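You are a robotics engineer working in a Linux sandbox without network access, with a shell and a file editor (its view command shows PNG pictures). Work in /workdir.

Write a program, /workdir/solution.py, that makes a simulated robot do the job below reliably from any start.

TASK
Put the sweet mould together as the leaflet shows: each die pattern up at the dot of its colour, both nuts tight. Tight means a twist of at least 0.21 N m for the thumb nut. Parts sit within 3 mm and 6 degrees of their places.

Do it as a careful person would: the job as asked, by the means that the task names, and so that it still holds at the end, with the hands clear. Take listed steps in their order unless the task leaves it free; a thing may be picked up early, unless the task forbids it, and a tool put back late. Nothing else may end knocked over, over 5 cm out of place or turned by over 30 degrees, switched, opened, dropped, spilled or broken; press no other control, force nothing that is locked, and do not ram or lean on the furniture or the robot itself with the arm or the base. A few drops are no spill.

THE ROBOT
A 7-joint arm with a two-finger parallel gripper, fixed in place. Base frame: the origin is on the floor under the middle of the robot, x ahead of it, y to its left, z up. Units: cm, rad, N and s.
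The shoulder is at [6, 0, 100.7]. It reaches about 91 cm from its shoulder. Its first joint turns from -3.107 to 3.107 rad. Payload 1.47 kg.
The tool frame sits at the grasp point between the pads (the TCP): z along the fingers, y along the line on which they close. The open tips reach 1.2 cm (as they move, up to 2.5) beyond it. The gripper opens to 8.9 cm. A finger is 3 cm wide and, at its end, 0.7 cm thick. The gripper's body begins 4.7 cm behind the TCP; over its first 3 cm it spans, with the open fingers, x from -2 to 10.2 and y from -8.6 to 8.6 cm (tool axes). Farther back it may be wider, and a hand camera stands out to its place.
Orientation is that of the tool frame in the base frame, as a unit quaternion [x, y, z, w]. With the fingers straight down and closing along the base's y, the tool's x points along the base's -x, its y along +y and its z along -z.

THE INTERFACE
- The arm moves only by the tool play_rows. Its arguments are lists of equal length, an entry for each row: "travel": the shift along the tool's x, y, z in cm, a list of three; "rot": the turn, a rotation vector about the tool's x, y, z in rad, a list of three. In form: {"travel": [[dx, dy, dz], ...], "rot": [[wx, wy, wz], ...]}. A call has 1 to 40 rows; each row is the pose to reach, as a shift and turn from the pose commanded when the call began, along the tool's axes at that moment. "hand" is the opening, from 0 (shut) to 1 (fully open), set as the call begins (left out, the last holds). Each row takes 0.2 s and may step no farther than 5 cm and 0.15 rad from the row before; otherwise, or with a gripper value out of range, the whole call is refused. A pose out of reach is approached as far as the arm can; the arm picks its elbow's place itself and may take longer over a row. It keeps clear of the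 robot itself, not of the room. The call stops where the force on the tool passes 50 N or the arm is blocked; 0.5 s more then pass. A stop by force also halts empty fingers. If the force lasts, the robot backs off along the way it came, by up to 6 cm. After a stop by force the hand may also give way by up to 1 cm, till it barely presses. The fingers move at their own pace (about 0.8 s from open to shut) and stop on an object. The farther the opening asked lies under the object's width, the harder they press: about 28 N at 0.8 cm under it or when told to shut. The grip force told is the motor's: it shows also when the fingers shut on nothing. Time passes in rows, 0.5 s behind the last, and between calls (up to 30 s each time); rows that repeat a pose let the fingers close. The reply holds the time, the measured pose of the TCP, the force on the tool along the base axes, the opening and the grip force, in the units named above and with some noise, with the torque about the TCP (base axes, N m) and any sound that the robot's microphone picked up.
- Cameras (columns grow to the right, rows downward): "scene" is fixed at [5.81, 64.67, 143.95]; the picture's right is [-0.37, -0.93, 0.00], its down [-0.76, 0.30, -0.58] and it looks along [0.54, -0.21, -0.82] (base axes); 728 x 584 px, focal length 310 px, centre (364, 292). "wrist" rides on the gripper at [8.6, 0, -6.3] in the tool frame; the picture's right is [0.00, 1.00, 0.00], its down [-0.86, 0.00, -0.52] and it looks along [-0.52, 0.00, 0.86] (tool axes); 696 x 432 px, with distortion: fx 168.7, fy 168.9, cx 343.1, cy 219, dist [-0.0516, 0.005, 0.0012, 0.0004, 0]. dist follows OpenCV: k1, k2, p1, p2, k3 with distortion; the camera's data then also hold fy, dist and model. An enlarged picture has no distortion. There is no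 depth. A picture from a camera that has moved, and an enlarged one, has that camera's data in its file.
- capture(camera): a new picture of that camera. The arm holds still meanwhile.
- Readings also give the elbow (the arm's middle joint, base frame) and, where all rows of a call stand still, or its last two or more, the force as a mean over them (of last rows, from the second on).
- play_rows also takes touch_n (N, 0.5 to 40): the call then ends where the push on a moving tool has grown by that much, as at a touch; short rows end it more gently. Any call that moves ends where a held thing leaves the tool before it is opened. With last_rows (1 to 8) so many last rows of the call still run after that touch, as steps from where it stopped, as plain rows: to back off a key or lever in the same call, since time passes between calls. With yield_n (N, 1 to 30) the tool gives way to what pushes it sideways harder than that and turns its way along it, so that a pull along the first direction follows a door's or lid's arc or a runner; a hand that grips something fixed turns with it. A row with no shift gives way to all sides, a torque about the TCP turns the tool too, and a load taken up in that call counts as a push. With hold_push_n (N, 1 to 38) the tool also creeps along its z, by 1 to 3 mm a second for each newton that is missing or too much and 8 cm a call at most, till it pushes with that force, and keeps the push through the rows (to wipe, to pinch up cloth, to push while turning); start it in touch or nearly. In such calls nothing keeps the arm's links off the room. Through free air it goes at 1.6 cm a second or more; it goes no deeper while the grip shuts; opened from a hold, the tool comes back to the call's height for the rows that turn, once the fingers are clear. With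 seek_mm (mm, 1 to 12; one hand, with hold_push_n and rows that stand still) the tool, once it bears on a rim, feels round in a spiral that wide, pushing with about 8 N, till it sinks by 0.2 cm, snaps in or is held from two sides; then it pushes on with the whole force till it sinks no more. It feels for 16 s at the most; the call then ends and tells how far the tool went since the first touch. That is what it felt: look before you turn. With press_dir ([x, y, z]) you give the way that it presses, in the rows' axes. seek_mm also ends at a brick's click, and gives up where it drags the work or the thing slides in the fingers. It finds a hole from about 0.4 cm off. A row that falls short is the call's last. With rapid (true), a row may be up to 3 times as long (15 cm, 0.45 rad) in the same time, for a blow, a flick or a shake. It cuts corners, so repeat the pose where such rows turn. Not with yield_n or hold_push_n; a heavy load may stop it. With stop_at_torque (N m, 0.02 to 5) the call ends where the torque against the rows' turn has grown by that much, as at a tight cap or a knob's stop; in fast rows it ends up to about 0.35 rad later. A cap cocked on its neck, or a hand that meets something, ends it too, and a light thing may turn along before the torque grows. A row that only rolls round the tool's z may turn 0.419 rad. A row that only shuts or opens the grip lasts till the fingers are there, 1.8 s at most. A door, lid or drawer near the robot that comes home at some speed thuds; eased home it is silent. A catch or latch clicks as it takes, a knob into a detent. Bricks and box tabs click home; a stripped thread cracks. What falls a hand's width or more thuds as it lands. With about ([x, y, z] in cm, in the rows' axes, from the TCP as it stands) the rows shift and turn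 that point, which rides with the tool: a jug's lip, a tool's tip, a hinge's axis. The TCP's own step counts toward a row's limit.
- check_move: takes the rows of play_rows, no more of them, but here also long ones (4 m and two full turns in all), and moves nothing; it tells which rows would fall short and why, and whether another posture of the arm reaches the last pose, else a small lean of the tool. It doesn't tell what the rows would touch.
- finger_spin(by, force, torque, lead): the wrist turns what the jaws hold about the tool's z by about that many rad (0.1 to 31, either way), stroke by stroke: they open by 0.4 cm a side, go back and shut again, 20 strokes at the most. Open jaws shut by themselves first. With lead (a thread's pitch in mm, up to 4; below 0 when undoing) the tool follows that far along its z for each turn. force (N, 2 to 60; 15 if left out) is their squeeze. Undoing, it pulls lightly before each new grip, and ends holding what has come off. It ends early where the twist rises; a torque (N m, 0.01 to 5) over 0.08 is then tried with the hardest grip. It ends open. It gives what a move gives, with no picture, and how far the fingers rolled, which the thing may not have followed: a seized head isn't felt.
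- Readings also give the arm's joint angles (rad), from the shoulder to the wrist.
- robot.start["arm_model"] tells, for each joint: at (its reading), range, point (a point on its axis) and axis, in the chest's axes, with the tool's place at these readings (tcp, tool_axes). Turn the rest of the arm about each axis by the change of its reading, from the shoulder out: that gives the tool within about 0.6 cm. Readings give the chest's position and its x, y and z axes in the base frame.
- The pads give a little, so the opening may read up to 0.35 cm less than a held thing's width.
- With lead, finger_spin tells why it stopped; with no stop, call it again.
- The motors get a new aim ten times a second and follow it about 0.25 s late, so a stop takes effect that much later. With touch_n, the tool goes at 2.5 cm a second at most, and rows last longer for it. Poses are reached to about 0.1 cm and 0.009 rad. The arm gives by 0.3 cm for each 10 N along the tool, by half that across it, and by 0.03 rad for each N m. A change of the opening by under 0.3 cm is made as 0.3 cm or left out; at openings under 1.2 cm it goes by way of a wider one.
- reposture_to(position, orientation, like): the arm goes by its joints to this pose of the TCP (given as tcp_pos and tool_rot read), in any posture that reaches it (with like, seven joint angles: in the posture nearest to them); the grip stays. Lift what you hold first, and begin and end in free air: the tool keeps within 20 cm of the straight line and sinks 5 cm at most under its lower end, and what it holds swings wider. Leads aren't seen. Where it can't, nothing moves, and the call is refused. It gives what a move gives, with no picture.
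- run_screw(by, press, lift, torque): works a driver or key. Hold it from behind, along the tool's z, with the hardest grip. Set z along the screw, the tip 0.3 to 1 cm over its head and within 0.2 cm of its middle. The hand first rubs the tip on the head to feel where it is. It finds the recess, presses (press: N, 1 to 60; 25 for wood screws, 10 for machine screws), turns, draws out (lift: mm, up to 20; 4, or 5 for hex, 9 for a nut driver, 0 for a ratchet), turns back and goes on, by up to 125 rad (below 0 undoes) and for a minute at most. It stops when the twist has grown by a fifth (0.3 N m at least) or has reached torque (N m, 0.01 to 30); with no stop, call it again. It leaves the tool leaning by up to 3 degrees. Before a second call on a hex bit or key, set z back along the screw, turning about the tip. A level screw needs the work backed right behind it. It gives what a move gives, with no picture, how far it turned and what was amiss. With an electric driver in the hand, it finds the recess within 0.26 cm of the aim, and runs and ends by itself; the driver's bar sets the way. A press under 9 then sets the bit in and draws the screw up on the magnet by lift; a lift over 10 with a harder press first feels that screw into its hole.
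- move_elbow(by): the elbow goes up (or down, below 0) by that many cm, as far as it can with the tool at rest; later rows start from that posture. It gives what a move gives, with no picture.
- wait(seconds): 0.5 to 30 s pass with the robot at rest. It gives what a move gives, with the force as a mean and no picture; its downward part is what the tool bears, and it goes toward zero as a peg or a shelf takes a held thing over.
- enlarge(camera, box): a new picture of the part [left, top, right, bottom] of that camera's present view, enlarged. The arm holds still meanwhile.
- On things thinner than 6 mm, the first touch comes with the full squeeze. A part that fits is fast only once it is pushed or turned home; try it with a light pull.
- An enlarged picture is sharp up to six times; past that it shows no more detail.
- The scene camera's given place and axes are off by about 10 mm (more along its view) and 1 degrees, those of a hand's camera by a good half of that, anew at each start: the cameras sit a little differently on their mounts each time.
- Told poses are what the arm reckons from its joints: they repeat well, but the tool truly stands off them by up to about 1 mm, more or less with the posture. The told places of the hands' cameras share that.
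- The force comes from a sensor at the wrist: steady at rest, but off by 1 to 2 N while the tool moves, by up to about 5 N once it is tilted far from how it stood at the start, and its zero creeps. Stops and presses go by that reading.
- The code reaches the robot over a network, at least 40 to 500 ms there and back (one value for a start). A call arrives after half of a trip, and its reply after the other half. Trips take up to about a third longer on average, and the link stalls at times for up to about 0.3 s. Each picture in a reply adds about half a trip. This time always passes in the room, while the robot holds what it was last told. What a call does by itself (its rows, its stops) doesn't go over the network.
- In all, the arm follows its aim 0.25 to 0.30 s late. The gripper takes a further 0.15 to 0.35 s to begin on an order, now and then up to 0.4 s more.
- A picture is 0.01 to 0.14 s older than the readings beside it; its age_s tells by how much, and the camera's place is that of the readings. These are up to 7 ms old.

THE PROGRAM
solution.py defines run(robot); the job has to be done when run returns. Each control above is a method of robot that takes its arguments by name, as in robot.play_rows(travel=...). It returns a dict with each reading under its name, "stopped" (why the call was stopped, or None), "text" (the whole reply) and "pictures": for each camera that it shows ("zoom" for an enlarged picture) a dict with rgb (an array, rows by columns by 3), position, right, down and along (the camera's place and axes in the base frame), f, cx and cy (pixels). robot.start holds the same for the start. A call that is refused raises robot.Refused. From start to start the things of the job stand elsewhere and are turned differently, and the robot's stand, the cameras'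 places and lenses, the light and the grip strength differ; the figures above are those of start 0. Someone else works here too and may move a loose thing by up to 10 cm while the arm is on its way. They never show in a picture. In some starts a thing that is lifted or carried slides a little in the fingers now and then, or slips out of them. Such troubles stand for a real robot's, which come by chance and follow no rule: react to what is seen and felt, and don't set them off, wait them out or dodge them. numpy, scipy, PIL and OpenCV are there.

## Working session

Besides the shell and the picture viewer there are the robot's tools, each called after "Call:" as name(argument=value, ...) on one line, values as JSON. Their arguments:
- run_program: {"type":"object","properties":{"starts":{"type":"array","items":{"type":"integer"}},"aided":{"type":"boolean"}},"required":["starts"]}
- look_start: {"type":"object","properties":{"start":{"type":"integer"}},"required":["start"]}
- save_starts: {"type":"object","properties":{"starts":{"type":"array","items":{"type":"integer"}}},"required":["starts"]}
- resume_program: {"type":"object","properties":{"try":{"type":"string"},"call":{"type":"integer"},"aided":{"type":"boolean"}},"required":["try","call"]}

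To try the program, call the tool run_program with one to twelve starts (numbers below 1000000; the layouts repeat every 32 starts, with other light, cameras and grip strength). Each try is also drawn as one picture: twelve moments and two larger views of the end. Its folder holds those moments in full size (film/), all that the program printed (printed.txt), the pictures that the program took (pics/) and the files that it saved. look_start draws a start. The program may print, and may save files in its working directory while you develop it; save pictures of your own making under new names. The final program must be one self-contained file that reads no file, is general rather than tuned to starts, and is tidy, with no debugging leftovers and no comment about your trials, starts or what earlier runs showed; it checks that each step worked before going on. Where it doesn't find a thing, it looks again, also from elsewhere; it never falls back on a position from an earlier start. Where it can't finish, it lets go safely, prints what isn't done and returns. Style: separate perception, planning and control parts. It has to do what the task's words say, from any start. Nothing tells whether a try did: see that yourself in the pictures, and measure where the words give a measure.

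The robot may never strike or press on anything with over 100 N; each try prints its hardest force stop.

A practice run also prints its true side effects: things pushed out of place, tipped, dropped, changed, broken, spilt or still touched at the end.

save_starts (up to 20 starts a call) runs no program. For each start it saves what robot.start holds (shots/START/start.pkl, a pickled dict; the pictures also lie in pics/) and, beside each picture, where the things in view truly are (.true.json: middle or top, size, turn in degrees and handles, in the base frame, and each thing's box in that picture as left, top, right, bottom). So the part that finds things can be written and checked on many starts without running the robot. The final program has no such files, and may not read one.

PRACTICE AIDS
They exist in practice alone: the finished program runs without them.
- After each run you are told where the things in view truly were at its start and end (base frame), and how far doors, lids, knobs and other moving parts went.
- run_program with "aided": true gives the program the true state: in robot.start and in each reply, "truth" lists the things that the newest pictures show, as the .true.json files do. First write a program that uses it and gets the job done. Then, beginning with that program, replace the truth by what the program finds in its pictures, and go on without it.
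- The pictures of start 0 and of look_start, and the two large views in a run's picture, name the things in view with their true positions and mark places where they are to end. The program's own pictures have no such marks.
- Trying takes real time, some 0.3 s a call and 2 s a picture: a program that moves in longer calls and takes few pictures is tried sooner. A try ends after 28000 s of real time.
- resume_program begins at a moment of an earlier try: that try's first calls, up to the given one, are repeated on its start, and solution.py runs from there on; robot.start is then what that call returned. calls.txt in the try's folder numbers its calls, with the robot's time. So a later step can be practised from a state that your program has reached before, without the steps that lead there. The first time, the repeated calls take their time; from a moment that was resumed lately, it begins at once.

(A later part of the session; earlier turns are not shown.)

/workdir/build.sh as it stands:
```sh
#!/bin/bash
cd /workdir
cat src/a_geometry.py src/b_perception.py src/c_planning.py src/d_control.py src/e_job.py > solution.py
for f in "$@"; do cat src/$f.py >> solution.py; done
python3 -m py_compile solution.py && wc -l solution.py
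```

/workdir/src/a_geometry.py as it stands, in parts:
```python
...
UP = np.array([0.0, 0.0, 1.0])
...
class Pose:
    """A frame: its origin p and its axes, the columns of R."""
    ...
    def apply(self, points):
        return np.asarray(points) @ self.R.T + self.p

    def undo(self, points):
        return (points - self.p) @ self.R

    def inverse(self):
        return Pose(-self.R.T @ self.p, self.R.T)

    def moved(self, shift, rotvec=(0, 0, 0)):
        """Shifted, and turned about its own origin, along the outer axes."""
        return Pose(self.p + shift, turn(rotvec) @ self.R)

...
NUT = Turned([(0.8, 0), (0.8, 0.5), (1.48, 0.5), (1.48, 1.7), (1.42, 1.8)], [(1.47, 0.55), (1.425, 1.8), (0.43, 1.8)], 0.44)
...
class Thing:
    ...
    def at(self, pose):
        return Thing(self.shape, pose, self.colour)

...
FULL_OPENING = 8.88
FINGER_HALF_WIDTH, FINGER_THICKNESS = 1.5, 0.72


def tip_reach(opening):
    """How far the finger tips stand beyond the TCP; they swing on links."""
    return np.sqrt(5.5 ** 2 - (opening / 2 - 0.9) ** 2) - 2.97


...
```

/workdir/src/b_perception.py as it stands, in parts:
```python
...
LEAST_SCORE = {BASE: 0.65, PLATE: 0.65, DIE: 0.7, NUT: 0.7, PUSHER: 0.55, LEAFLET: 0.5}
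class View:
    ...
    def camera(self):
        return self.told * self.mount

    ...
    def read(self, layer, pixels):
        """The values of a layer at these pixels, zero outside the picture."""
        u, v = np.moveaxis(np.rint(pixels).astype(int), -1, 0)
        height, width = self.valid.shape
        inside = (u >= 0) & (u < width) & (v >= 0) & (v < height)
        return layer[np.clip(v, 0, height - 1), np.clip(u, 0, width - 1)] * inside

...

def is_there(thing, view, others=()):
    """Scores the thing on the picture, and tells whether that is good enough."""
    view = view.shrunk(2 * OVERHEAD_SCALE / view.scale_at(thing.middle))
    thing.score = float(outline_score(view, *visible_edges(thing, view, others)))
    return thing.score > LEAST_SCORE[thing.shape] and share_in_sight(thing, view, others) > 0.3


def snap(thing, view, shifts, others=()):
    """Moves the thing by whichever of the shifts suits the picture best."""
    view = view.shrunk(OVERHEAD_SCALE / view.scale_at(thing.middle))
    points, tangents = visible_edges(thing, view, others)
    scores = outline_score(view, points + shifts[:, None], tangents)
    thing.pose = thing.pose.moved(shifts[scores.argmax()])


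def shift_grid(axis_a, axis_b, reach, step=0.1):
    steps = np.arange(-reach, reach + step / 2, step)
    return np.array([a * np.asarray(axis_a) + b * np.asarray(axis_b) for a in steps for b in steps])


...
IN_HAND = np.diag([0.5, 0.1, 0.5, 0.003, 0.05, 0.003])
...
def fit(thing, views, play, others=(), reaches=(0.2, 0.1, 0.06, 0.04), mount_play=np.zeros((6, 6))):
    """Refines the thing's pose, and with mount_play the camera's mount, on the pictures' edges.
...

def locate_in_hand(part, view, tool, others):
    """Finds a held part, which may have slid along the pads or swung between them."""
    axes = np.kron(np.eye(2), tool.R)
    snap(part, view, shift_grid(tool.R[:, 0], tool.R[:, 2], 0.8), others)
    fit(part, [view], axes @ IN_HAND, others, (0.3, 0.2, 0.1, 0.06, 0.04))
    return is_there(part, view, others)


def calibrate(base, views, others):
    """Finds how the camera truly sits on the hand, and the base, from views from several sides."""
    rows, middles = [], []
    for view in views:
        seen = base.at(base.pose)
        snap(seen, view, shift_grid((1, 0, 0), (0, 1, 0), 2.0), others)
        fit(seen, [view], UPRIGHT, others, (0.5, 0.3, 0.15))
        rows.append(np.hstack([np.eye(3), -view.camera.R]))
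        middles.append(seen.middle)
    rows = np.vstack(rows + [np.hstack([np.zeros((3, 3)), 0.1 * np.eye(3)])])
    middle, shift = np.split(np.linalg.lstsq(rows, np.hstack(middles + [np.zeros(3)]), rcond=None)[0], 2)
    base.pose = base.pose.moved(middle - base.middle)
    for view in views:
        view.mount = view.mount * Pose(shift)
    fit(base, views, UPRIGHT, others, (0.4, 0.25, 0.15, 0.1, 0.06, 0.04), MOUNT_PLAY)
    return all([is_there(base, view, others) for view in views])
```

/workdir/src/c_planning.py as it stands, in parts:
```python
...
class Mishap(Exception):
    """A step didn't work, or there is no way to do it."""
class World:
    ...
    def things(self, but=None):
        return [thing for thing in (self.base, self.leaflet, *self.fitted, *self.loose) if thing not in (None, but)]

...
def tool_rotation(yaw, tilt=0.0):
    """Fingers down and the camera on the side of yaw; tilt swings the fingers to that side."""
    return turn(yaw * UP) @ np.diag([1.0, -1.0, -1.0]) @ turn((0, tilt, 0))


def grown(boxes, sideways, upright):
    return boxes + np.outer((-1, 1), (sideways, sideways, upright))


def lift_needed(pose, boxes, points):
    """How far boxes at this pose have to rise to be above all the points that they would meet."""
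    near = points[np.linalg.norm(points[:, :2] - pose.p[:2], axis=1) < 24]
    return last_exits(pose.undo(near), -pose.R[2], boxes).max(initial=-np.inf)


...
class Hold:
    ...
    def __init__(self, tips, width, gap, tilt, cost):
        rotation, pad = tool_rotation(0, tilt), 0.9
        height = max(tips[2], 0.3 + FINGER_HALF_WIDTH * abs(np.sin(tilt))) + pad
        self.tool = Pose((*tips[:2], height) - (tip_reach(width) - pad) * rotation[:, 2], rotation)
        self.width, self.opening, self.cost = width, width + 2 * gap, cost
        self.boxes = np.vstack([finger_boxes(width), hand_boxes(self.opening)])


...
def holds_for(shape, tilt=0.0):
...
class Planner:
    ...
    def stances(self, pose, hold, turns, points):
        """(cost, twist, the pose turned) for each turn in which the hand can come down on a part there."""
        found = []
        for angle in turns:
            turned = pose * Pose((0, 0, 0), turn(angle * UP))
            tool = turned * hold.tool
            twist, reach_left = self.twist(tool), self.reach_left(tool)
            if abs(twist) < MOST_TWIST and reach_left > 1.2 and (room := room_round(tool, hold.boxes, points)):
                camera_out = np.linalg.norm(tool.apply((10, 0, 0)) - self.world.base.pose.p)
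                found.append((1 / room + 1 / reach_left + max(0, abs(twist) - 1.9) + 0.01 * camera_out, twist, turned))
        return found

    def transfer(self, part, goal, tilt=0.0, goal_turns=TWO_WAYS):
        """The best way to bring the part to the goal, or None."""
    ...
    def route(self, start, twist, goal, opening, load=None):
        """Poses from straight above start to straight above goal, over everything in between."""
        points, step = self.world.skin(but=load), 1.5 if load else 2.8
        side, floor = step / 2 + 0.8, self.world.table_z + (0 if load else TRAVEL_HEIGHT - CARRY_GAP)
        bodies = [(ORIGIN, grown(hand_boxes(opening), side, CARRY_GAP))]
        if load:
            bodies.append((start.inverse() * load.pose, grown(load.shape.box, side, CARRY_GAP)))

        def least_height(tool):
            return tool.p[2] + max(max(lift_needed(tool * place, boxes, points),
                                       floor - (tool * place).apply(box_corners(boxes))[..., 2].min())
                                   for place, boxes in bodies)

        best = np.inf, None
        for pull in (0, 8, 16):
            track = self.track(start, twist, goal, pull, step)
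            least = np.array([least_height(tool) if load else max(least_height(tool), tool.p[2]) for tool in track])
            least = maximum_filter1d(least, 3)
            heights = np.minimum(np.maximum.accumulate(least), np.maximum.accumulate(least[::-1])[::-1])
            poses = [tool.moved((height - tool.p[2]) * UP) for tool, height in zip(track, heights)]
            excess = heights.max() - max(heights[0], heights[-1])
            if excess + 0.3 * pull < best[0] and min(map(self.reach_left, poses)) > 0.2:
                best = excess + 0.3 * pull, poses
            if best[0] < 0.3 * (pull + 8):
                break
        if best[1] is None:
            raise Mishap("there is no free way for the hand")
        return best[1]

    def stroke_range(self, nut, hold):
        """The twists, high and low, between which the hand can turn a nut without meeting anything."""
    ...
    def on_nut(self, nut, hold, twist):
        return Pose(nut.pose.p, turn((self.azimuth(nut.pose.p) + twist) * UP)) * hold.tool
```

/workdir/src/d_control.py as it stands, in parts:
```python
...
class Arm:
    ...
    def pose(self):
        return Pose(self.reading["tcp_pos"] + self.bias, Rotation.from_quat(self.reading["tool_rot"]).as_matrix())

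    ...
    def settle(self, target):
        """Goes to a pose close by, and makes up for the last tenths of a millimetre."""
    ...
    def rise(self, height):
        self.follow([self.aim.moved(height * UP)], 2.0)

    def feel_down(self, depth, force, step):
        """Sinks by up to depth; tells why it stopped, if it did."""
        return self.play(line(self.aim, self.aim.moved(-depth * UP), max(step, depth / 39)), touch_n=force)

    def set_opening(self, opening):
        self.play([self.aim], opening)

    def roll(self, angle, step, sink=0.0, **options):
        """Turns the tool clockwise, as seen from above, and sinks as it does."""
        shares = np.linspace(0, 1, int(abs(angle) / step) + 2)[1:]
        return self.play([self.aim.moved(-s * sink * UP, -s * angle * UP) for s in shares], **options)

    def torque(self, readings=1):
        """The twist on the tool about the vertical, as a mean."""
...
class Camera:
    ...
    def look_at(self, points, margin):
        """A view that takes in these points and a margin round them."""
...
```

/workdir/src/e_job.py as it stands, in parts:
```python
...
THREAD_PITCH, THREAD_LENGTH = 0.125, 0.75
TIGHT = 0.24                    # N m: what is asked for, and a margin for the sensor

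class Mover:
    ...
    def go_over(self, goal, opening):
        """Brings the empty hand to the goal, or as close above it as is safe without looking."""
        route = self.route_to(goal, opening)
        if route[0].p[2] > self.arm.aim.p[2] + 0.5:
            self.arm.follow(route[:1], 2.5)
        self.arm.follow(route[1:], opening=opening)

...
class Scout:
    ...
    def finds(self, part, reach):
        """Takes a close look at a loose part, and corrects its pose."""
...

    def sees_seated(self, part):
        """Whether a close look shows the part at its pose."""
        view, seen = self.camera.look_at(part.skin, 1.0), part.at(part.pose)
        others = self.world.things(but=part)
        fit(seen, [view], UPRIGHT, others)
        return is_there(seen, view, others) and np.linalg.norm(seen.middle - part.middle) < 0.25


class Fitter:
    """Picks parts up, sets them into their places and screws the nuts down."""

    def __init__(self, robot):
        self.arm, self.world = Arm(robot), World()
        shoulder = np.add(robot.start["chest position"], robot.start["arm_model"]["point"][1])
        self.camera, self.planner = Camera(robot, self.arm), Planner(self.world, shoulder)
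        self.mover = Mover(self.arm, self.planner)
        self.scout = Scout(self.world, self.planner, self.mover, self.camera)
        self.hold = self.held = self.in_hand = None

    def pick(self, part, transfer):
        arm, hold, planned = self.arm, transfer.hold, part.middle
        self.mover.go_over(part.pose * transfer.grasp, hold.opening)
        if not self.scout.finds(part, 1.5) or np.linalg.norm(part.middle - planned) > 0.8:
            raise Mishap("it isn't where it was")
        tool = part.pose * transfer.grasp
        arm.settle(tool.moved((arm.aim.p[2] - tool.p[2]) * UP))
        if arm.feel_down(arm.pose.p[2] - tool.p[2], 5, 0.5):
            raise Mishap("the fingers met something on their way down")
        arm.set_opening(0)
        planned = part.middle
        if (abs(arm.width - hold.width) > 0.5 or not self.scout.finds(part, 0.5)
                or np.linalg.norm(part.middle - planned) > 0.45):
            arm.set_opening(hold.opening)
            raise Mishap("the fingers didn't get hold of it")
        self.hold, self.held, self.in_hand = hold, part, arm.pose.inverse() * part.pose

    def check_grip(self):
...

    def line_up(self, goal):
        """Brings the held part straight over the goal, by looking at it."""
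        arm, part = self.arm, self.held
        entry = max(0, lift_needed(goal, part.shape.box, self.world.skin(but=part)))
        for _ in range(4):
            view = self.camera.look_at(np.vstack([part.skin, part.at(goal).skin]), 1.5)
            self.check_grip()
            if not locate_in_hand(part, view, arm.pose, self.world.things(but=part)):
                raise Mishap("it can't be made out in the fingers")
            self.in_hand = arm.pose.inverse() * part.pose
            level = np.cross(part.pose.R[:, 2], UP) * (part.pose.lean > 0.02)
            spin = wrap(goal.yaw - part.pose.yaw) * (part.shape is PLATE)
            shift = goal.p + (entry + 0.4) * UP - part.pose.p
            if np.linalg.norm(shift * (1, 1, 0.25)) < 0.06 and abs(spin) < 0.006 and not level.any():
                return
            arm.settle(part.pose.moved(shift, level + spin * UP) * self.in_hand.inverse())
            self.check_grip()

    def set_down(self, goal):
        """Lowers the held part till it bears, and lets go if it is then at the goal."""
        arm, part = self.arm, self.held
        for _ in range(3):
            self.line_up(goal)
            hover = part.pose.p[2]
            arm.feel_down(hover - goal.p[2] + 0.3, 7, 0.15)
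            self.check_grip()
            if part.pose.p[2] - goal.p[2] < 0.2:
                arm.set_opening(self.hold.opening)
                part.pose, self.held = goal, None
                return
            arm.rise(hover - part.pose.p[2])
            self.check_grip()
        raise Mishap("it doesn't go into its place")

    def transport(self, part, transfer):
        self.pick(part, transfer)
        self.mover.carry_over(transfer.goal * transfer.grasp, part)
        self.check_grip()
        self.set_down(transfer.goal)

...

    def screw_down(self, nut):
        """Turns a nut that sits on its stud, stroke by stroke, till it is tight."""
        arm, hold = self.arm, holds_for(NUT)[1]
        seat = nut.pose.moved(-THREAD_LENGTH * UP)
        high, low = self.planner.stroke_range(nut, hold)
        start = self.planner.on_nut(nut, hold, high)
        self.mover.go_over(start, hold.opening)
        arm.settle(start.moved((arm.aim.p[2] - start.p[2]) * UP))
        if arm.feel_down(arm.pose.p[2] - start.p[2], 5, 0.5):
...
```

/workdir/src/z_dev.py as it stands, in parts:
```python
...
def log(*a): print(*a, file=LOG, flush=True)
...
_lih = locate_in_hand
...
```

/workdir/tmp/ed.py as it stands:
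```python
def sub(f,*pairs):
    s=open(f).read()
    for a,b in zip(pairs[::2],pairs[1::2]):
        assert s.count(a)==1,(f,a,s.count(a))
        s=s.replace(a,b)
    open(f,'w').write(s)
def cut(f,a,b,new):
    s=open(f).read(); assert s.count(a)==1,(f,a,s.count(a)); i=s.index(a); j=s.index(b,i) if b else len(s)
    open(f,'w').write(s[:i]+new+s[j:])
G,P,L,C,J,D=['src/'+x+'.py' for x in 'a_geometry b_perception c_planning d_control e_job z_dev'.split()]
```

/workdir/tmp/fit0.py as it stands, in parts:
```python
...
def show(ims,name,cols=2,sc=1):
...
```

View /workdir/tmp/a.png

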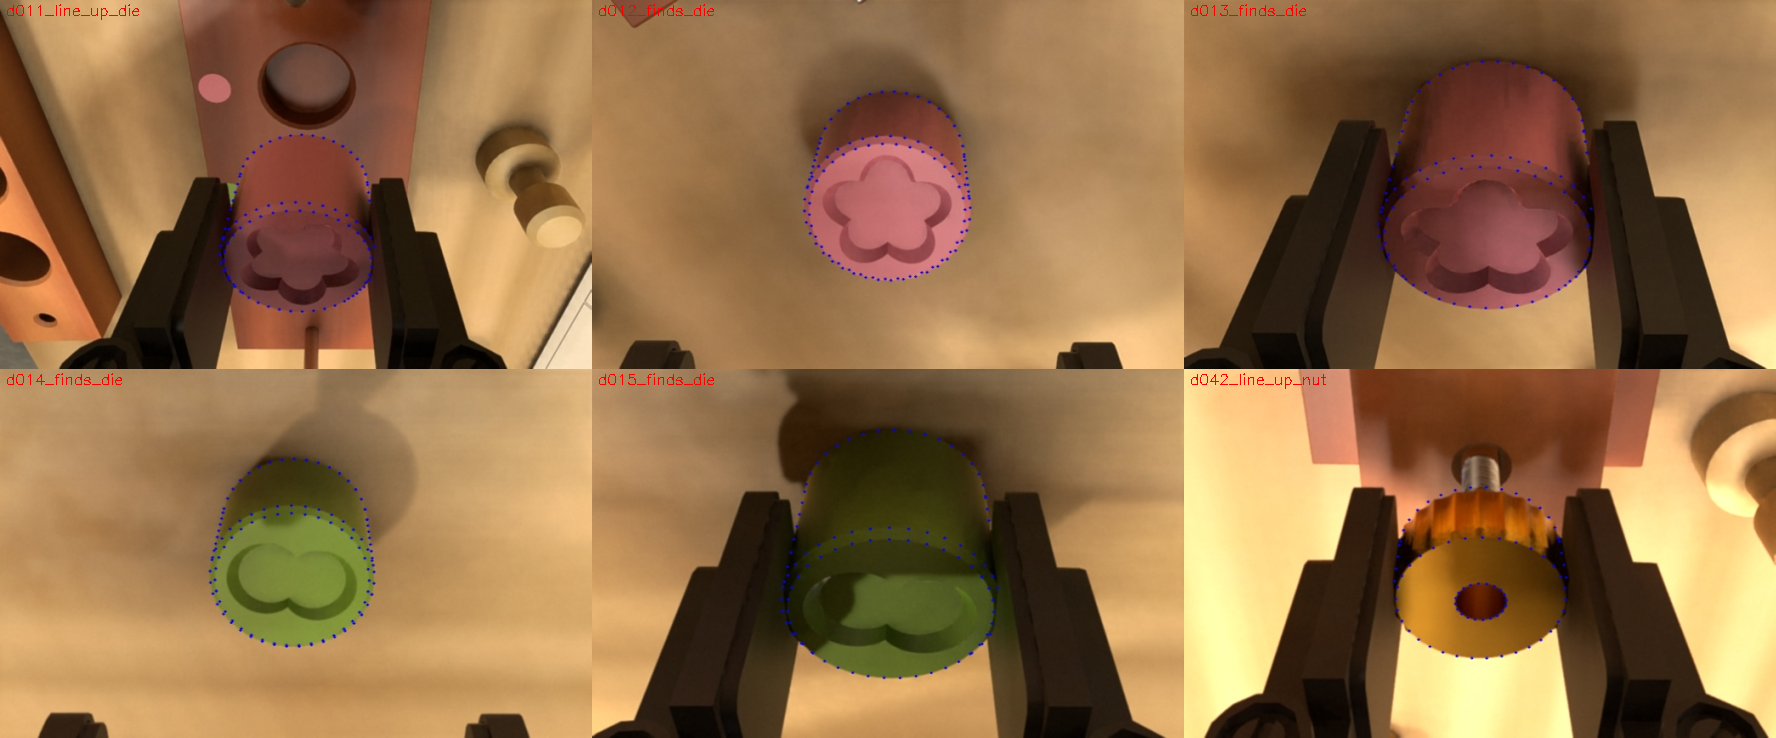

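```bash
cd /workdir; grep -A22 "'set_opening', 'screw_down'" runs/014_start8/log.txt | tail -40 | cut -c1-200 | head -24; python3 - <<'E'
exec(open('tmp/ed.py').read())
sub(P,'''def is_there(thing, view, others=()):
    """Scores the thing on the picture, and tells whether that is good enough."""
''','''def is_there(thing, view, others=()):
    """Scores the thing on the picture, and tells whether that is good enough; less will do in the hand's shadow."""
    allowance = 0.22 * (np.linalg.norm(thing.middle - view.tool.p) < 12)
''','thing.score > LEAST_SCORE[thing.shape] and','thing.score > LEAST_SCORE[thing.shape] - allowance and')
cut(P,'def locate_in_hand','def calibrate','''def locate_in_hand(part, view, others):
    """Finds a held part, which may have slid along the pads or swung between them."""
    tool = view.tool
    pads = tool.apply((tip_reach(view.opening) - PAD_MIDDLE) * UP)
    gripped = part.pose.undo(pads)
    snap(part, view, shift_grid(tool.R[:, 0], tool.R[:, 2], 0.8), others)
    fit(part, [view], np.kron(np.eye(2), tool.R) @ IN_HAND, others, (0.3, 0.2, 0.1, 0.06, 0.04))
    # One picture tells distance poorly: a small slide towards or away from the camera is put down to that.
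    slide, sight = (part.pose.apply(gripped) - pads) @ tool.R[:, 0], view.camera.p - part.middle
    if abs(slide) < 0.15:
        part.pose = part.pose.moved(-sight * slide / (sight @ tool.R[:, 0]))
    return is_there(part, view, others)


''')
sub(G,'FINGER_HALF_WIDTH, FINGER_THICKNESS = 1.5, 0.72\n','FINGER_HALF_WIDTH, FINGER_THICKNESS = 1.5, 0.72\nPAD_MIDDLE = 0.9                # from the tip\n')
sub(L,'''        rotation, pad = tool_rotation(0, tilt), 0.9
        height = max(tips[2], 0.3 + FINGER_HALF_WIDTH * abs(np.sin(tilt))) + pad
        self.tool = Pose((*tips[:2], height) - (tip_reach(width) - pad) * rotation[:, 2], rotation)
''','''        rotation = tool_rotation(0, tilt)
        pads = (*tips[:2], max(tips[2], 0.3 + FINGER_HALF_WIDTH * abs(np.sin(tilt))) + PAD_MIDDLE)
        self.tool = Pose(pads - (tip_reach(width) - PAD_MIDDLE) * rotation[:, 2], rotation)
''','reach_left > 1.2 and','reach_left > (0.7 if len(turns) == 2 else 1.5) and','min(map(self.reach_left, poses)) > 0.2','min(map(self.reach_left, poses)) > 0')
cut(J,'    def pick(self','        arm.set_opening(0)\n        planned','''    def descend_to(self, tool):
        self.arm.settle(tool.moved((self.arm.aim.p[2] - tool.p[2]) * UP))
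        if self.arm.feel_down(self.arm.pose.p[2] - tool.p[2], 4, 0.5):
            raise Mishap("the fingers met something on their way down")

    def pick(self, part, transfer):
        arm, hold, planned = self.arm, transfer.hold, part.middle
        self.mover.go_over(part.pose * transfer.grasp, hold.opening)
        for clearance in (lift_needed(part.pose * transfer.grasp, grown(hold.boxes, 3, 0.7), part.skin), 0):
            if not self.scout.finds(part, 1.2) or np.linalg.norm(part.middle - planned) > 0.7:
                raise Mishap("it isn't where it was")
            self.descend_to((part.pose * transfer.grasp).moved(clearance * UP))
''')
sub(J,'locate_in_hand(part, view, arm.pose, self','locate_in_hand(part, view, self')
cut(J,'    def set_down','    def transport','''    def set_down(self, goal):
        """Lowers the held part till it bears, and lets go if it is then at the goal."""
        arm, part = self.arm, self.held
        for miss in (0, 0, 0.13, -0.13, 0.26, -0.26):
            self.line_up(goal.moved(miss * arm.pose.R[:, 0] * (1, 1, 0)))
            hover = part.pose.p[2]
            for force in (4, 9):
                arm.feel_down(part.pose.p[2] - goal.p[2] + 0.3, force, 0.12)
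                self.check_grip()
                if part.pose.p[2] - goal.p[2] < 0.15:
                    arm.set_opening(self.hold.opening)
                    part.pose, self.held = goal, None
                    return
                if hover - part.pose.p[2] < 0.6:
                    break
            arm.rise(hover - part.pose.p[2])
        raise Mishap("it doesn't go into its place")

''')
cut(J,'    def screw_down','\n\ndef run','''    def grip_nut(self, nut, hold, twist):
        """Grips the nut in line with its stud; gives the torque reading of the free hand."""
        self.arm.roll(self.planner.twist(self.arm.aim) - twist, 0.4)
        self.arm.settle(self.planner.on_nut(nut, hold, twist))
        zero = self.arm.torque(3)
        self.arm.set_opening(0)
        if abs(self.arm.width - hold.width) > 0.4:
            self.arm.set_opening(hold.opening)
            raise Mishap("the nut isn't between the fingers")
        return zero

    def run_down(self, nut, hold, seat, high, low):
        """Turns the nut, stroke by stroke, till it resists."""
        arm = self.arm
        for _ in range(int(60 / (high - low))):
            self.grip_nut(nut, hold, high)
            sink = min(THREAD_PITCH * (high - low) / (2 * np.pi), nut.pose.p[2] - seat.p[2])
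            stop = arm.roll(high - low, 0.3, sink, stop_at_torque=0.12)
            nut.pose = nut.pose.moved(-sink * (high - self.planner.twist(arm.pose)) / (high - low) * UP)
            arm.set_opening(hold.opening)
            if stop:
                return

    def tighten(self, nut, hold, high):
        """Turns the nut on in small steps; gives the twist that it took."""
        zero, twists = self.grip_nut(nut, hold, high), [0, 0]
        while len(twists) < 32 and np.mean(twists[-2:]) < 1.35 * TIGHT:
            self.arm.roll(0.035, 0.1)
            twists.append(self.arm.torque() - zero)
        self.arm.set_opening(hold.opening)
        print("twists", np.round(twists[2:], 2))
        return np.convolve(twists, (0.5, 0.5), "valid").max()

    def screw_down(self, nut):
        """Screws a nut that sits on its stud down onto the plate, till it is tight."""
        hold, seat = holds_for(NUT)[1], nut.pose.moved(-THREAD_LENGTH * UP)
        high, low = self.planner.stroke_range(nut, hold)
        for _ in range(3):
            start = self.planner.on_nut(nut, hold, high)
            self.mover.go_over(start, hold.opening)
            self.descend_to(start)
            self.run_down(nut, hold, seat, high, low)
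            twist = self.tighten(nut, hold, high)
            self.arm.rise(3.5)
            seen = self.scout.measure(nut)
            if seen:
                nut.pose = seat.moved(max(0, seen.pose.p[2] - seat.p[2]) * UP)
                if nut.pose.p[2] - seat.p[2] < 0.15 and twist > 1.1 * TIGHT:
                    return
        raise Mishap("a thumb nut doesn't get tight")
''')
cut(J,'    def sees_seated','\n\nclass Fitter','''    def measure(self, part):
        """Where a close look shows a part that should be at its pose; None if it doesn't show."""
        view, seen = self.camera.look_at(part.skin, 1.0), part.at(part.pose)
        others = self.world.things(but=part)
        snap(seen, view, np.outer(np.arange(-0.8, 0.81, 0.1), UP), others)
        fit(seen, [view], np.diag([0.01, 0.01, 1, 0, 0, 0.01]), others)
        return seen if is_there(seen, view, others) else None

    def sees_seated(self, part):
        seen = self.measure(part)
        return seen and np.linalg.norm(seen.middle - part.middle) < 0.25
''')
sub(J,"TIGHT = 0.24                    # N m: what is asked for, and a margin for the sensor","TIGHT = 0.21                    # N m")
sub(D,"def locate_in_hand(part, view, tool, others):\n    before = tool.inverse() * part.pose; ok = _lih(part, view, tool, others)","def locate_in_hand(part, view, others):\n    tool = view.tool; before = tool.inverse() * part.pose; ok = _lih(part, view, others)")
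E
./build.sh z_dev
```

```text
  play ['set_opening', 'screw_down'] t 747.0 [46.192 40.514 82.966] F [0.3, 1.3, 0.4] Tz 0.01 w 3.01 g 27.8 q7 -1.702  []
  play ['roll', 'screw_down'] t 749.9 [46.212 40.524 82.906] F [-0.2, 0.5, 0.4] Tz 0.0 w 3.01 g 27.5 q7 1.031  []
  play ['set_opening', 'screw_down'] t 751.2 [46.212 40.524 82.906] F [-0.6, 0.5, 0.4] Tz 0.0 w 3.67 g 0.0 q7 1.031  []
  settle 0.06 0.06 0.05 0.05 0.06 0.06
  play ['set_opening', 'screw_down'] t 761.1 [46.162 40.564 82.896] F [0.0, 3.0, 0.5] Tz 0.02 w 3.01 g 27.8 q7 -1.7  []
  play ['roll', 'screw_down'] t 764.0 [46.292 40.464 82.866] F [3.0, 2.3, 0.5] Tz 0.02 w 3.01 g 27.8 q7 1.035  []
  play ['set_opening', 'screw_down'] t 765.3 [46.192 40.524 82.846] F [-0.3, 0.6, 0.6] Tz 0.0 w 3.67 g 0.0 q7 1.037  []
  settle 0.07 0.09 0.06 0.06 0.10 0.03
  play ['set_opening', 'screw_down'] t 775.3 [46.202 40.524 82.836] F [0.1, 1.0, 0.2] Tz 0.02 w 2.9 g 27.9 q7 -1.695  []
  play ['roll', 'screw_down'] t 778.2 [46.232 40.524 82.786] F [1.7, -1.0, 0.5] Tz 0.02 w 2.9 g 28.0 q7 1.038  []
  play ['set_opening', 'screw_down'] t 779.8 [46.172 40.594 82.786] F [-0.5, 0.5, 0.4] Tz 0.01 w 3.67 g 0.1 q7 1.035  []
  settle 0.01
  play ['set_opening', 'screw_down'] t 784.5 [46.262 40.454 82.796] F [0.4, 1.4, 0.5] Tz 0.0 w 3.01 g 28.1 q7 -1.7  []
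  play ['roll', 'screw_down'] t 786.8 [46.172 40.484 82.776] F [-0.3, 1.3, 0.3] Tz 0.03 w 2.97 g 28.4 q7 -0.044 stopped in row 9: the torque grew by the amount asked; the commanded p []
  play ['set_opening', 'screw_down'] t 788.1 [46.172 40.474 82.776] F [-0.4, 0.5, 0.2] Tz 0.01 w 3.67 g 0.0 q7 -0.044  []
  settle 0.06 0.07 0.08 0.08 0.07 0.07
  play ['set_opening', 'screw_down'] t 800.3 [46.222 40.514 82.666] F [-0.5, 0.6, 0.4] Tz -0.01 w 2.97 g 27.8 q7 -1.689  []
  play ['set_opening', 'screw_down'] t 817.1 [46.182 40.524 82.676] F [-0.6, 0.9, 0.2] Tz 0.01 w 3.6 g 0.1 q7 -0.569  []
  see d055_sees_seated_nut.jpg OK 0.81 [46.185 40.509 80.658] lean 0.000 truth-err [ 0.09  0.11 -0.04] tilt 0
install t 818.2 pusher[34.817 51.813 81.113]
transfer t 821.9 pusher[43.451 58.195 76.713]
  transfer cpu 0.4 w 2.4 open 3.8 twists -1.78 -1.85 reach 3.2
pick t 821.9 pusher[43.451 58.195 76.713]
  see d056_finds_pusher.jpg OK 0.74 [43.565 58.215 76.713] lean 0.000 truth-err [ 0.06  0.11 -0.09] tilt 0
1397 solution.py
```

```bash
cd /workdir; grep -h "stop_at\|torque grew" runs/014_start8/log.txt runs/013_start1/log.txt | cut -c1-140; grep -h "'roll'" runs/009_start1/log.txt | head -3; grep -h " T \[" runs/010_start1/log.txt | sed 's/.* T //' | cut -c1-30 | tail -30 | tr '\n' ' '
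```

```text
  play ['roll', 'screw_down'] t 442.8 [31.22  55.282 82.724] F [0.1, 0.4, 0.5] Tz -0.04 w 2.97 g 27.7 q7 0.358 stopped in row 9: the torque 
  play ['roll', 'screw_down'] t 786.8 [46.172 40.484 82.776] F [-0.3, 1.3, 0.3] Tz 0.03 w 2.97 g 28.4 q7 -0.044 stopped in row 9: the torque
  play ['roll', 'screw_down'] t 440.6 [31.281 48.161 82.726] F [1.1, 1.5, -0.1] Tz -0.09 w 2.95 g 20.1 q7 0.55 stopped in row 9: the torque 
  play ['roll', 'screw_down'] t 647.3 [46.028 33.337 82.737] F [-0.7, 0.1, -0.1] Tz -0.06 w 2.95 g 20.0 q7 0.314 stopped in row 8: the torqu
[0.04, 0.0, 0.02] w 4.51 g 0.0 [0.09, -0.04, 0.01] w 4.51 g 0 [0.09, 0.01, 0.02] w 4.49 g 0. [0.06, 0.03, 0.02] w 4.51 g 0. [0.18, -0.17, 0.04] w 3.0 g 19 [0.0, 0.04, -0.08] w 2.95 g 19 [-0.01, 0.02, -0.07] w 2.95 g  [0.05, 0.04, 0.07] w 2.95 g 19 [0.06, -0.03, 0.16] w 3.0 g 19 [0.09, -0.02, 0.31] w 2.95 g 2 [0.01, -0.04, 0.13] w 3.0 g 19 
```

Call:
run_program(starts=[0,2,3,4,5,6,7,9], aided=true)

```text
start 0: the program ran to its end; ended at 1001 s after 707 calls; force stops 0; side effects: none; picture: runs/015_start0/film.png
truly, at the start (base frame, cm): pink die middle [15.1, 68.2, 75.4], turned 107.0 degrees; green die middle [19.3, 60.4, 75.4], turned 157.0 degrees; yellow die middle [27.2, 77.0, 75.4], turned 145.0 degrees; mould plate middle [50.9, 53.1, 75.5], turned -45.0 degrees; wooden pusher middle [28.9, 42.5, 76.8], turned 39.0 degrees; wooden pusher middle [46.5, 30.4, 76.8], turned 79.0 degrees; wooden pusher middle [62.0, 21.6, 76.8], turned 124.0 degrees; thumb nut middle [50.5, 36.0, 74.9], turned -123.0 degrees; thumb nut middle [54.9, 26.7, 74.9], turned 144.0 degrees
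truly, at the end (base frame, cm): mould plate middle [42.3, 51.3, 78.3], turned -45.0 degrees; wooden pusher middle [38.3, 55.3, 81.1], turned 38.0 degrees; wooden pusher middle [42.2, 51.4, 81.1], turned 93.0 degrees; wooden pusher middle [46.1, 47.5, 81.1], turned 154.0 degrees; thumb nut middle [34.8, 58.8, 80.7], turned -93.0 degrees; thumb nut middle [49.6, 44.0, 80.7], turned 144.0 degrees
thumb nut: the arm was stopped: stopped in row 5: the held thing left the tool; the commanded pose is now the measured one
twists [0.14 0.19 0.22 0.26 0.34]
twists [0.17 0.22 0.23 0.22 0.16 0.14 0.07 0.18 0.24 0.28 0.28 0.36]
done

start 2: the program ran to its end; ended at 1056 s after 744 calls; force stops 0; side effects: none; picture: runs/015_start2/film.png
truly, at the start (base frame, cm): pink die middle [52.0, 52.0, 75.4], turned 113.0 degrees; green die middle [50.2, 44.6, 75.4], turned -114.0 degrees; yellow die middle [63.1, 40.6, 75.4], turned -19.0 degrees; mould plate middle [46.9, 22.9, 75.5], turned -102.0 degrees; wooden pusher middle [60.2, -10.2, 76.8], turned 25.0 degrees; wooden pusher middle [60.2, 0.5, 76.8], turned -58.0 degrees; wooden pusher middle [46.6, 4.8, 76.8], turned -31.0 degrees; thumb nut middle [51.7, -6.7, 74.9], turned -15.0 degrees; thumb nut middle [52.0, -11.9, 74.9], turned 90.0 degrees; bamboo posy middle [53.2, -37.5, 79.1], turned -35.0 degrees
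truly, at the end (base frame, cm): mould plate middle [61.2, 21.5, 78.3], turned -90.0 degrees; wooden pusher middle [61.2, 16.0, 81.1], turned 54.0 degrees; wooden pusher middle [61.3, 27.0, 81.1], turned -28.0 degrees; wooden pusher middle [61.2, 21.6, 81.1], turned -16.0 degrees; thumb nut middle [61.2, 32.0, 80.7], turned -15.0 degrees; thumb nut middle [61.2, 11.0, 80.7], turned 120.0 degrees; mould leaflet middle [83.9, 13.4, 87.3], turned -75.0 degrees
die: it isn't where it was
twists [0.16 0.19 0.17 0.22 0.29 0.21 0.2  0.18 0.16 0.14 0.09 0.02 0.09 0.19 0.21 0.24 0.24 0.19 0.18 0.16 0.11 0.11 0.1  0.07 0.08 0.15 0.16 0.2  0.23 0.21]
twists [ 0.04  0.06  0.09  0.11  0.16  0.14 -0.01  0.12  0.11  0.05  0.01  0.07  0.1   0.14  0.17  0.18  0.18  0.25  0.21  0.19  0.18  0.15  0.16  0.13  0.07  0.04  0.16  0.21  0.24  0.24]
done

start 3: the program ran to its end; ended at 1025 s after 824 calls; force stops 0; side effects: none; picture: runs/015_start3/film.png
truly, at the start (base frame, cm): pink die middle [4.3, 61.2, 75.4], turned 90.0 degrees; green die middle [10.2, 57.4, 75.4], turned -159.0 degrees; yellow die middle [20.7, 73.9, 75.4], turned -4.0 degrees; mould plate middle [16.2, 41.2, 75.5], turned -43.0 degrees; wooden pusher middle [35.2, 58.9, 76.8], turned 28.0 degrees; wooden pusher middle [46.6, 45.5, 76.8], turned 118.0 degrees; wooden pusher middle [45.5, 28.6, 76.8], turned -130.0 degrees; thumb nut middle [30.8, 30.1, 74.9], turned 42.0 degrees; thumb nut middle [33.7, 24.4, 74.9], turned 161.0 degrees; mould leaflet middle [50.9, 66.1, 87.3], turned -49.0 degrees
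truly, at the end (base frame, cm): mould plate middle [28.0, 51.4, 78.3], turned -45.0 degrees; wooden pusher middle [24.2, 55.3, 81.1], turned 29.0 degrees; wooden pusher middle [28.1, 51.3, 81.1], turned 133.0 degrees; wooden pusher middle [31.9, 47.5, 81.1], turned -99.0 degrees; thumb nut middle [20.6, 58.8, 80.7], turned 58.0 degrees; thumb nut middle [35.5, 44.0, 80.7], turned 160.0 degrees; mould leaflet middle [50.9, 66.1, 87.3], turned -49.0 degrees
die: it doesn't go into its place
twists [0.18 0.18 0.2  0.28 0.25 0.22 0.23 0.19 0.15 0.1  0.1  0.16 0.18 0.25 0.32]
twists [0.02 0.03 0.06 0.06 0.09 0.13 0.18 0.2  0.26 0.24 0.26 0.19 0.1  0.16 0.11 0.08 0.09 0.16 0.15 0.24 0.32 0.29]
done

start 4: the program ran to its end; ended at 1188 s after 916 calls; force stops 0; side effects: none; picture: runs/015_start4/film.png
truly, at the start (base frame, cm): pink die middle [-1.7, 67.1, 75.4], turned -95.0 degrees; green die middle [7.5, 63.7, 75.4], turned 73.0 degrees; yellow die middle [17.6, 78.7, 75.4], turned -160.0 degrees; mould plate middle [18.2, 48.9, 75.5], turned 124.0 degrees; wooden pusher middle [55.5, 31.1, 76.8], turned -172.0 degrees; wooden pusher middle [30.8, 34.0, 76.8], turned -173.0 degrees; wooden pusher middle [55.6, 41.8, 76.8], turned 158.0 degrees; thumb nut middle [41.3, 37.0, 74.9], turned -16.0 degrees; thumb nut middle [47.1, 23.9, 74.9], turned -76.0 degrees; bamboo posy middle [67.7, 7.6, 79.1], turned 10.0 degrees
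truly, at the end (base frame, cm): mould plate middle [31.6, 55.0, 78.3], turned 135.0 degrees; wooden pusher middle [35.4, 51.1, 81.1], turned -142.0 degrees; wooden pusher middle [27.7, 58.8, 81.1], turned -166.0 degrees; wooden pusher middle [31.7, 55.0, 81.1], turned -179.0 degrees; thumb nut middle [24.2, 62.4, 80.7], turned -2.0 degrees; thumb nut middle [39.0, 47.5, 80.7], turned -61.0 degrees; mould leaflet middle [52.0, 70.2, 87.3], turned -45.0 degrees
die: it isn't where it was
die: the arm was stopped: stopped in row 7: the held thing left the tool; the commanded pose is now the measured one
twists [0.21 0.18 0.05 0.13 0.1  0.15 0.26 0.3  0.31]
twists [0.06 0.08 0.09 0.09 0.17 0.18 0.22 0.25 0.21 0.21 0.2  0.15 0.15 0.08 0.14 0.21 0.23 0.33 0.36]
pusher: it doesn't go into its place
done

start 5: the program ran to its end; ended at 889 s after 692 calls; force stops 0; side effects: none; picture: runs/015_start5/film.png
truly, at the start (base frame, cm): pink die middle [7.5, 64.7, 75.4], turned -77.0 degrees; green die middle [16.8, 51.6, 75.4], turned 155.0 degrees; yellow die middle [20.3, 60.1, 75.4], turned 96.0 degrees; mould plate middle [32.5, 35.4, 75.5], turned -21.0 degrees; wooden pusher middle [40.8, 20.6, 76.8], turned 129.0 degrees; wooden pusher middle [66.9, 27.4, 76.8], turned -161.0 degrees; wooden pusher middle [54.7, 40.4, 76.8], turned 74.0 degrees; thumb nut middle [47.8, 23.2, 74.9], turned -138.0 degrees; thumb nut middle [55.2, 15.4, 74.9], turned -173.0 degrees
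truly, at the end (base frame, cm): mould plate middle [38.7, 47.9, 78.3], turned -45.0 degrees; wooden pusher middle [38.7, 47.9, 81.1], turned 158.0 degrees; wooden pusher middle [42.5, 44.0, 81.1], turned -120.0 degrees; wooden pusher middle [34.8, 51.8, 81.1], turned 74.0 degrees; thumb nut middle [31.3, 55.3, 80.7], turned -76.0 degrees; thumb nut middle [46.1, 40.4, 80.7], turned -160.0 degrees; mould leaflet middle [56.2, 65.6, 87.3], turned -36.0 degrees
die: it isn't where it was
twists [0.09 0.08 0.11 0.14 0.15 0.22 0.22 0.28 0.33]
twists [0.04 0.08 0.07 0.09 0.16 0.18 0.24 0.21 0.2  0.17 0.13 0.1  0.1  0.17 0.2  0.25 0.24 0.29 0.36]
done

start 6: the program ran to its end; ended at 986 s after 711 calls; force stops 0; side effects: none; picture: runs/015_start6/film.png
truly, at the start (base frame, cm): pink die middle [36.6, 40.3, 75.4], turned 139.0 degrees; green die middle [41.9, 14.9, 75.4], turned -99.0 degrees; yellow die middle [47.4, 30.7, 75.4], turned 104.0 degrees; mould plate middle [62.1, 14.6, 75.5], turned 91.0 degrees; wooden pusher middle [57.7, -19.3, 76.8], turned 117.0 degrees; wooden pusher middle [49.7, -8.5, 76.8], turned 63.0 degrees; wooden pusher middle [39.9, -15.7, 76.8], turned -108.0 degrees; thumb nut middle [38.3, -6.2, 74.9], turned -111.0 degrees; thumb nut middle [40.0, -28.9, 74.9], turned 55.0 degrees
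truly, at the end (base frame, cm): yellow die middle [51.2, 6.0, 77.0], turned 75.0 degrees; mould plate middle [51.3, 11.5, 78.3], turned 90.0 degrees; wooden pusher middle [51.2, 6.1, 81.1], turned 147.0 degrees; wooden pusher middle [51.2, 16.9, 81.1], turned 93.0 degrees; wooden pusher middle [51.2, 11.5, 81.1], turned -64.0 degrees; thumb nut middle [51.2, 22.0, 80.7], turned -94.0 degrees; thumb nut middle [51.2, 1.0, 80.7], turned 77.0 degrees; mould leaflet middle [79.4, 9.0, 87.3], turned -92.0 degrees
die: the fingers didn't get hold of it
die: it isn't where it was
twists [0.05 0.09 0.1  0.14 0.17 0.21 0.24 0.33]
thumb nut: the arm was stopped: stopped in row 7: the held thing left the tool; the commanded pose is now the measured one
twists [0.25 0.35]
done

start 7: the program ran to its end; ended at 957 s after 715 calls; force stops 0; side effects: none; picture: runs/015_start7/film.png
truly, at the start (base frame, cm): pink die middle [12.2, 44.9, 75.4], turned -89.0 degrees; green die middle [26.2, 54.3, 75.4], turned 60.0 degrees; yellow die middle [29.3, 62.7, 75.4], turned -66.0 degrees; mould plate middle [27.9, 30.5, 75.5], turned -41.0 degrees; wooden pusher middle [44.0, 19.6, 76.8], turned 29.0 degrees; wooden pusher middle [73.8, 17.8, 76.8], turned 83.0 degrees; wooden pusher middle [59.8, 23.1, 76.8], turned 78.0 degrees; thumb nut middle [48.9, 11.6, 74.9], turned -114.0 degrees; thumb nut middle [52.6, 19.0, 74.9], turned 60.0 degrees
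truly, at the end (base frame, cm): mould plate middle [42.3, 37.3, 78.3], turned -45.0 degrees; wooden pusher middle [38.4, 41.2, 81.1], turned 60.0 degrees; wooden pusher middle [46.1, 33.4, 81.1], turned 120.0 degrees; wooden pusher middle [42.2, 37.3, 81.1], turned 92.0 degrees; thumb nut middle [49.6, 29.8, 80.7], turned -115.0 degrees; thumb nut middle [34.8, 44.7, 80.7], turned 106.0 degrees; mould leaflet middle [65.2, 50.8, 87.3], turned -41.0 degrees
twists [0.16 0.19 0.2  0.31 0.26]
twists [0.04 0.05 0.07 0.1  0.13 0.12 0.14 0.19 0.18 0.22 0.21 0.29 0.27 0.23 0.22 0.19 0.17 0.13 0.1  0.1  0.18 0.24 0.27 0.3  0.24 0.26 0.23 0.2  0.18 0.14]
pusher: the arm was stopped: stopped in row 4: the held thing left the tool; the commanded pose is now the measured one
done

start 9: the program ran to its end; ended at 1102 s after 793 calls; force stops 0; side effects: none; picture: runs/015_start9/film.png
truly, at the start (base frame, cm): pink die middle [10.3, 64.1, 75.4], turned -46.0 degrees; green die middle [19.9, 53.8, 75.4], turned -144.0 degrees; yellow die middle [29.5, 70.0, 75.4], turned -18.0 degrees; mould plate middle [34.0, 36.6, 75.5], turned -40.0 degrees; wooden pusher middle [52.8, 31.3, 76.8], turned 20.0 degrees; wooden pusher middle [51.9, 49.8, 76.8], turned 165.0 degrees; wooden pusher middle [62.9, 16.6, 76.8], turned -9.0 degrees; thumb nut middle [43.2, 19.4, 74.9], turned -90.0 degrees; thumb nut middle [52.5, 22.4, 74.9], turned -180.0 degrees
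truly, at the end (base frame, cm): mould plate middle [38.7, 47.9, 78.3], turned -45.0 degrees; wooden pusher middle [38.6, 47.9, 81.1], turned 34.0 degrees; wooden pusher middle [34.8, 51.8, 81.1], turned 180.0 degrees; wooden pusher middle [42.6, 44.0, 81.1], turned 21.0 degrees; thumb nut middle [31.3, 55.3, 80.7], turned -59.0 degrees; thumb nut middle [46.1, 40.4, 80.7], turned 180.0 degrees; mould leaflet middle [62.4, 60.5, 87.3], turned -47.0 degrees
die: it isn't where it was
twists [0.2  0.25 0.23 0.2  0.16 0.15 0.08 0.18 0.23 0.31 0.32]
twists [0.02 0.06 0.07 0.14 0.16 0.19 0.17 0.21 0.21 0.19 0.11 0.16 0.2  0.26 0.28 0.32]
done
```

```bash
cd /workdir; cat > tmp/sm.sh <<'E'
#!/bin/bash
# summary of a run number
for d in /workdir/runs/$1_start*; do echo "== $(basename $d) $(tail -1 $d/log.txt | cut -c1-60) g=$(grep "'set_opening', 'pick'" $d/log.txt | head -1 | sed 's/.* g //' | cut -d' ' -f1)"; grep -E "NO |MISHAP|Traceback|Error|left the|\['.*\]$" $d/log.txt | grep -v "\[\]$" | cut -c1-${2:-150} | head -${3:-14}; done
E
chmod +x tmp/sm.sh; tmp/sm.sh 015
```

```text
== 015_start0 end t 1000.6 cpu 45.879073117 g=28.2
== 015_start2 end t 1055.9 cpu 47.488099541 g=21.8
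  see d009_finds_die.jpg NO 0.09 [50.722 51.586 75.384] lean 0.000 truth-err [ 0.52  6.99 -0.02] tilt 0
pick MISHAP it isn't where it was
== 015_start3 end t 1024.7 cpu 46.728067162 g=27.7
set_down MISHAP it doesn't go into its place
== 015_start4 end t 1188.3 cpu 61.744040658 g=27.9
  see d015_finds_die.jpg NO 0.08 [ 8.378 64.725 75.41 ] lean 0.000 truth-err [-7.22 -4.48  0.01] tilt 0
pick MISHAP it isn't where it was
set_down MISHAP it doesn't go into its place
== 015_start5 end t 889.1 cpu 40.240450252 g=27.7
  see d009_finds_die.jpg NO 0.14 [ 6.874 64.859 75.331] lean 0.000 truth-err [-4.63  8.46 -0.07] tilt 0
pick MISHAP it isn't where it was
== 015_start6 end t 986.2 cpu 55.36373782 g=28.0
  see d022_finds_die.jpg NO 0.48 [47.515 30.333 75.341] lean 0.000 truth-err [ 0.12 -0.37 -0.06] tilt 0
pick MISHAP the fingers didn't get hold of it
  see d024_finds_die.jpg NO 0.06 [47.122 31.715 75.341] lean 0.000 truth-err [-7.48 -2.19 -0.06] tilt 0
pick MISHAP it isn't where it was
== 015_start7 end t 956.7 cpu 40.146330506 g=27.4
== 015_start9 end t 1102.0 cpu 46.568768777 g=28.1
  see d027_finds_die.jpg NO 0.06 [27.844 64.956 75.338] lean 0.000 truth-err [-7.66 -2.94 -0.06] tilt 0
pick MISHAP it isn't where it was
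```

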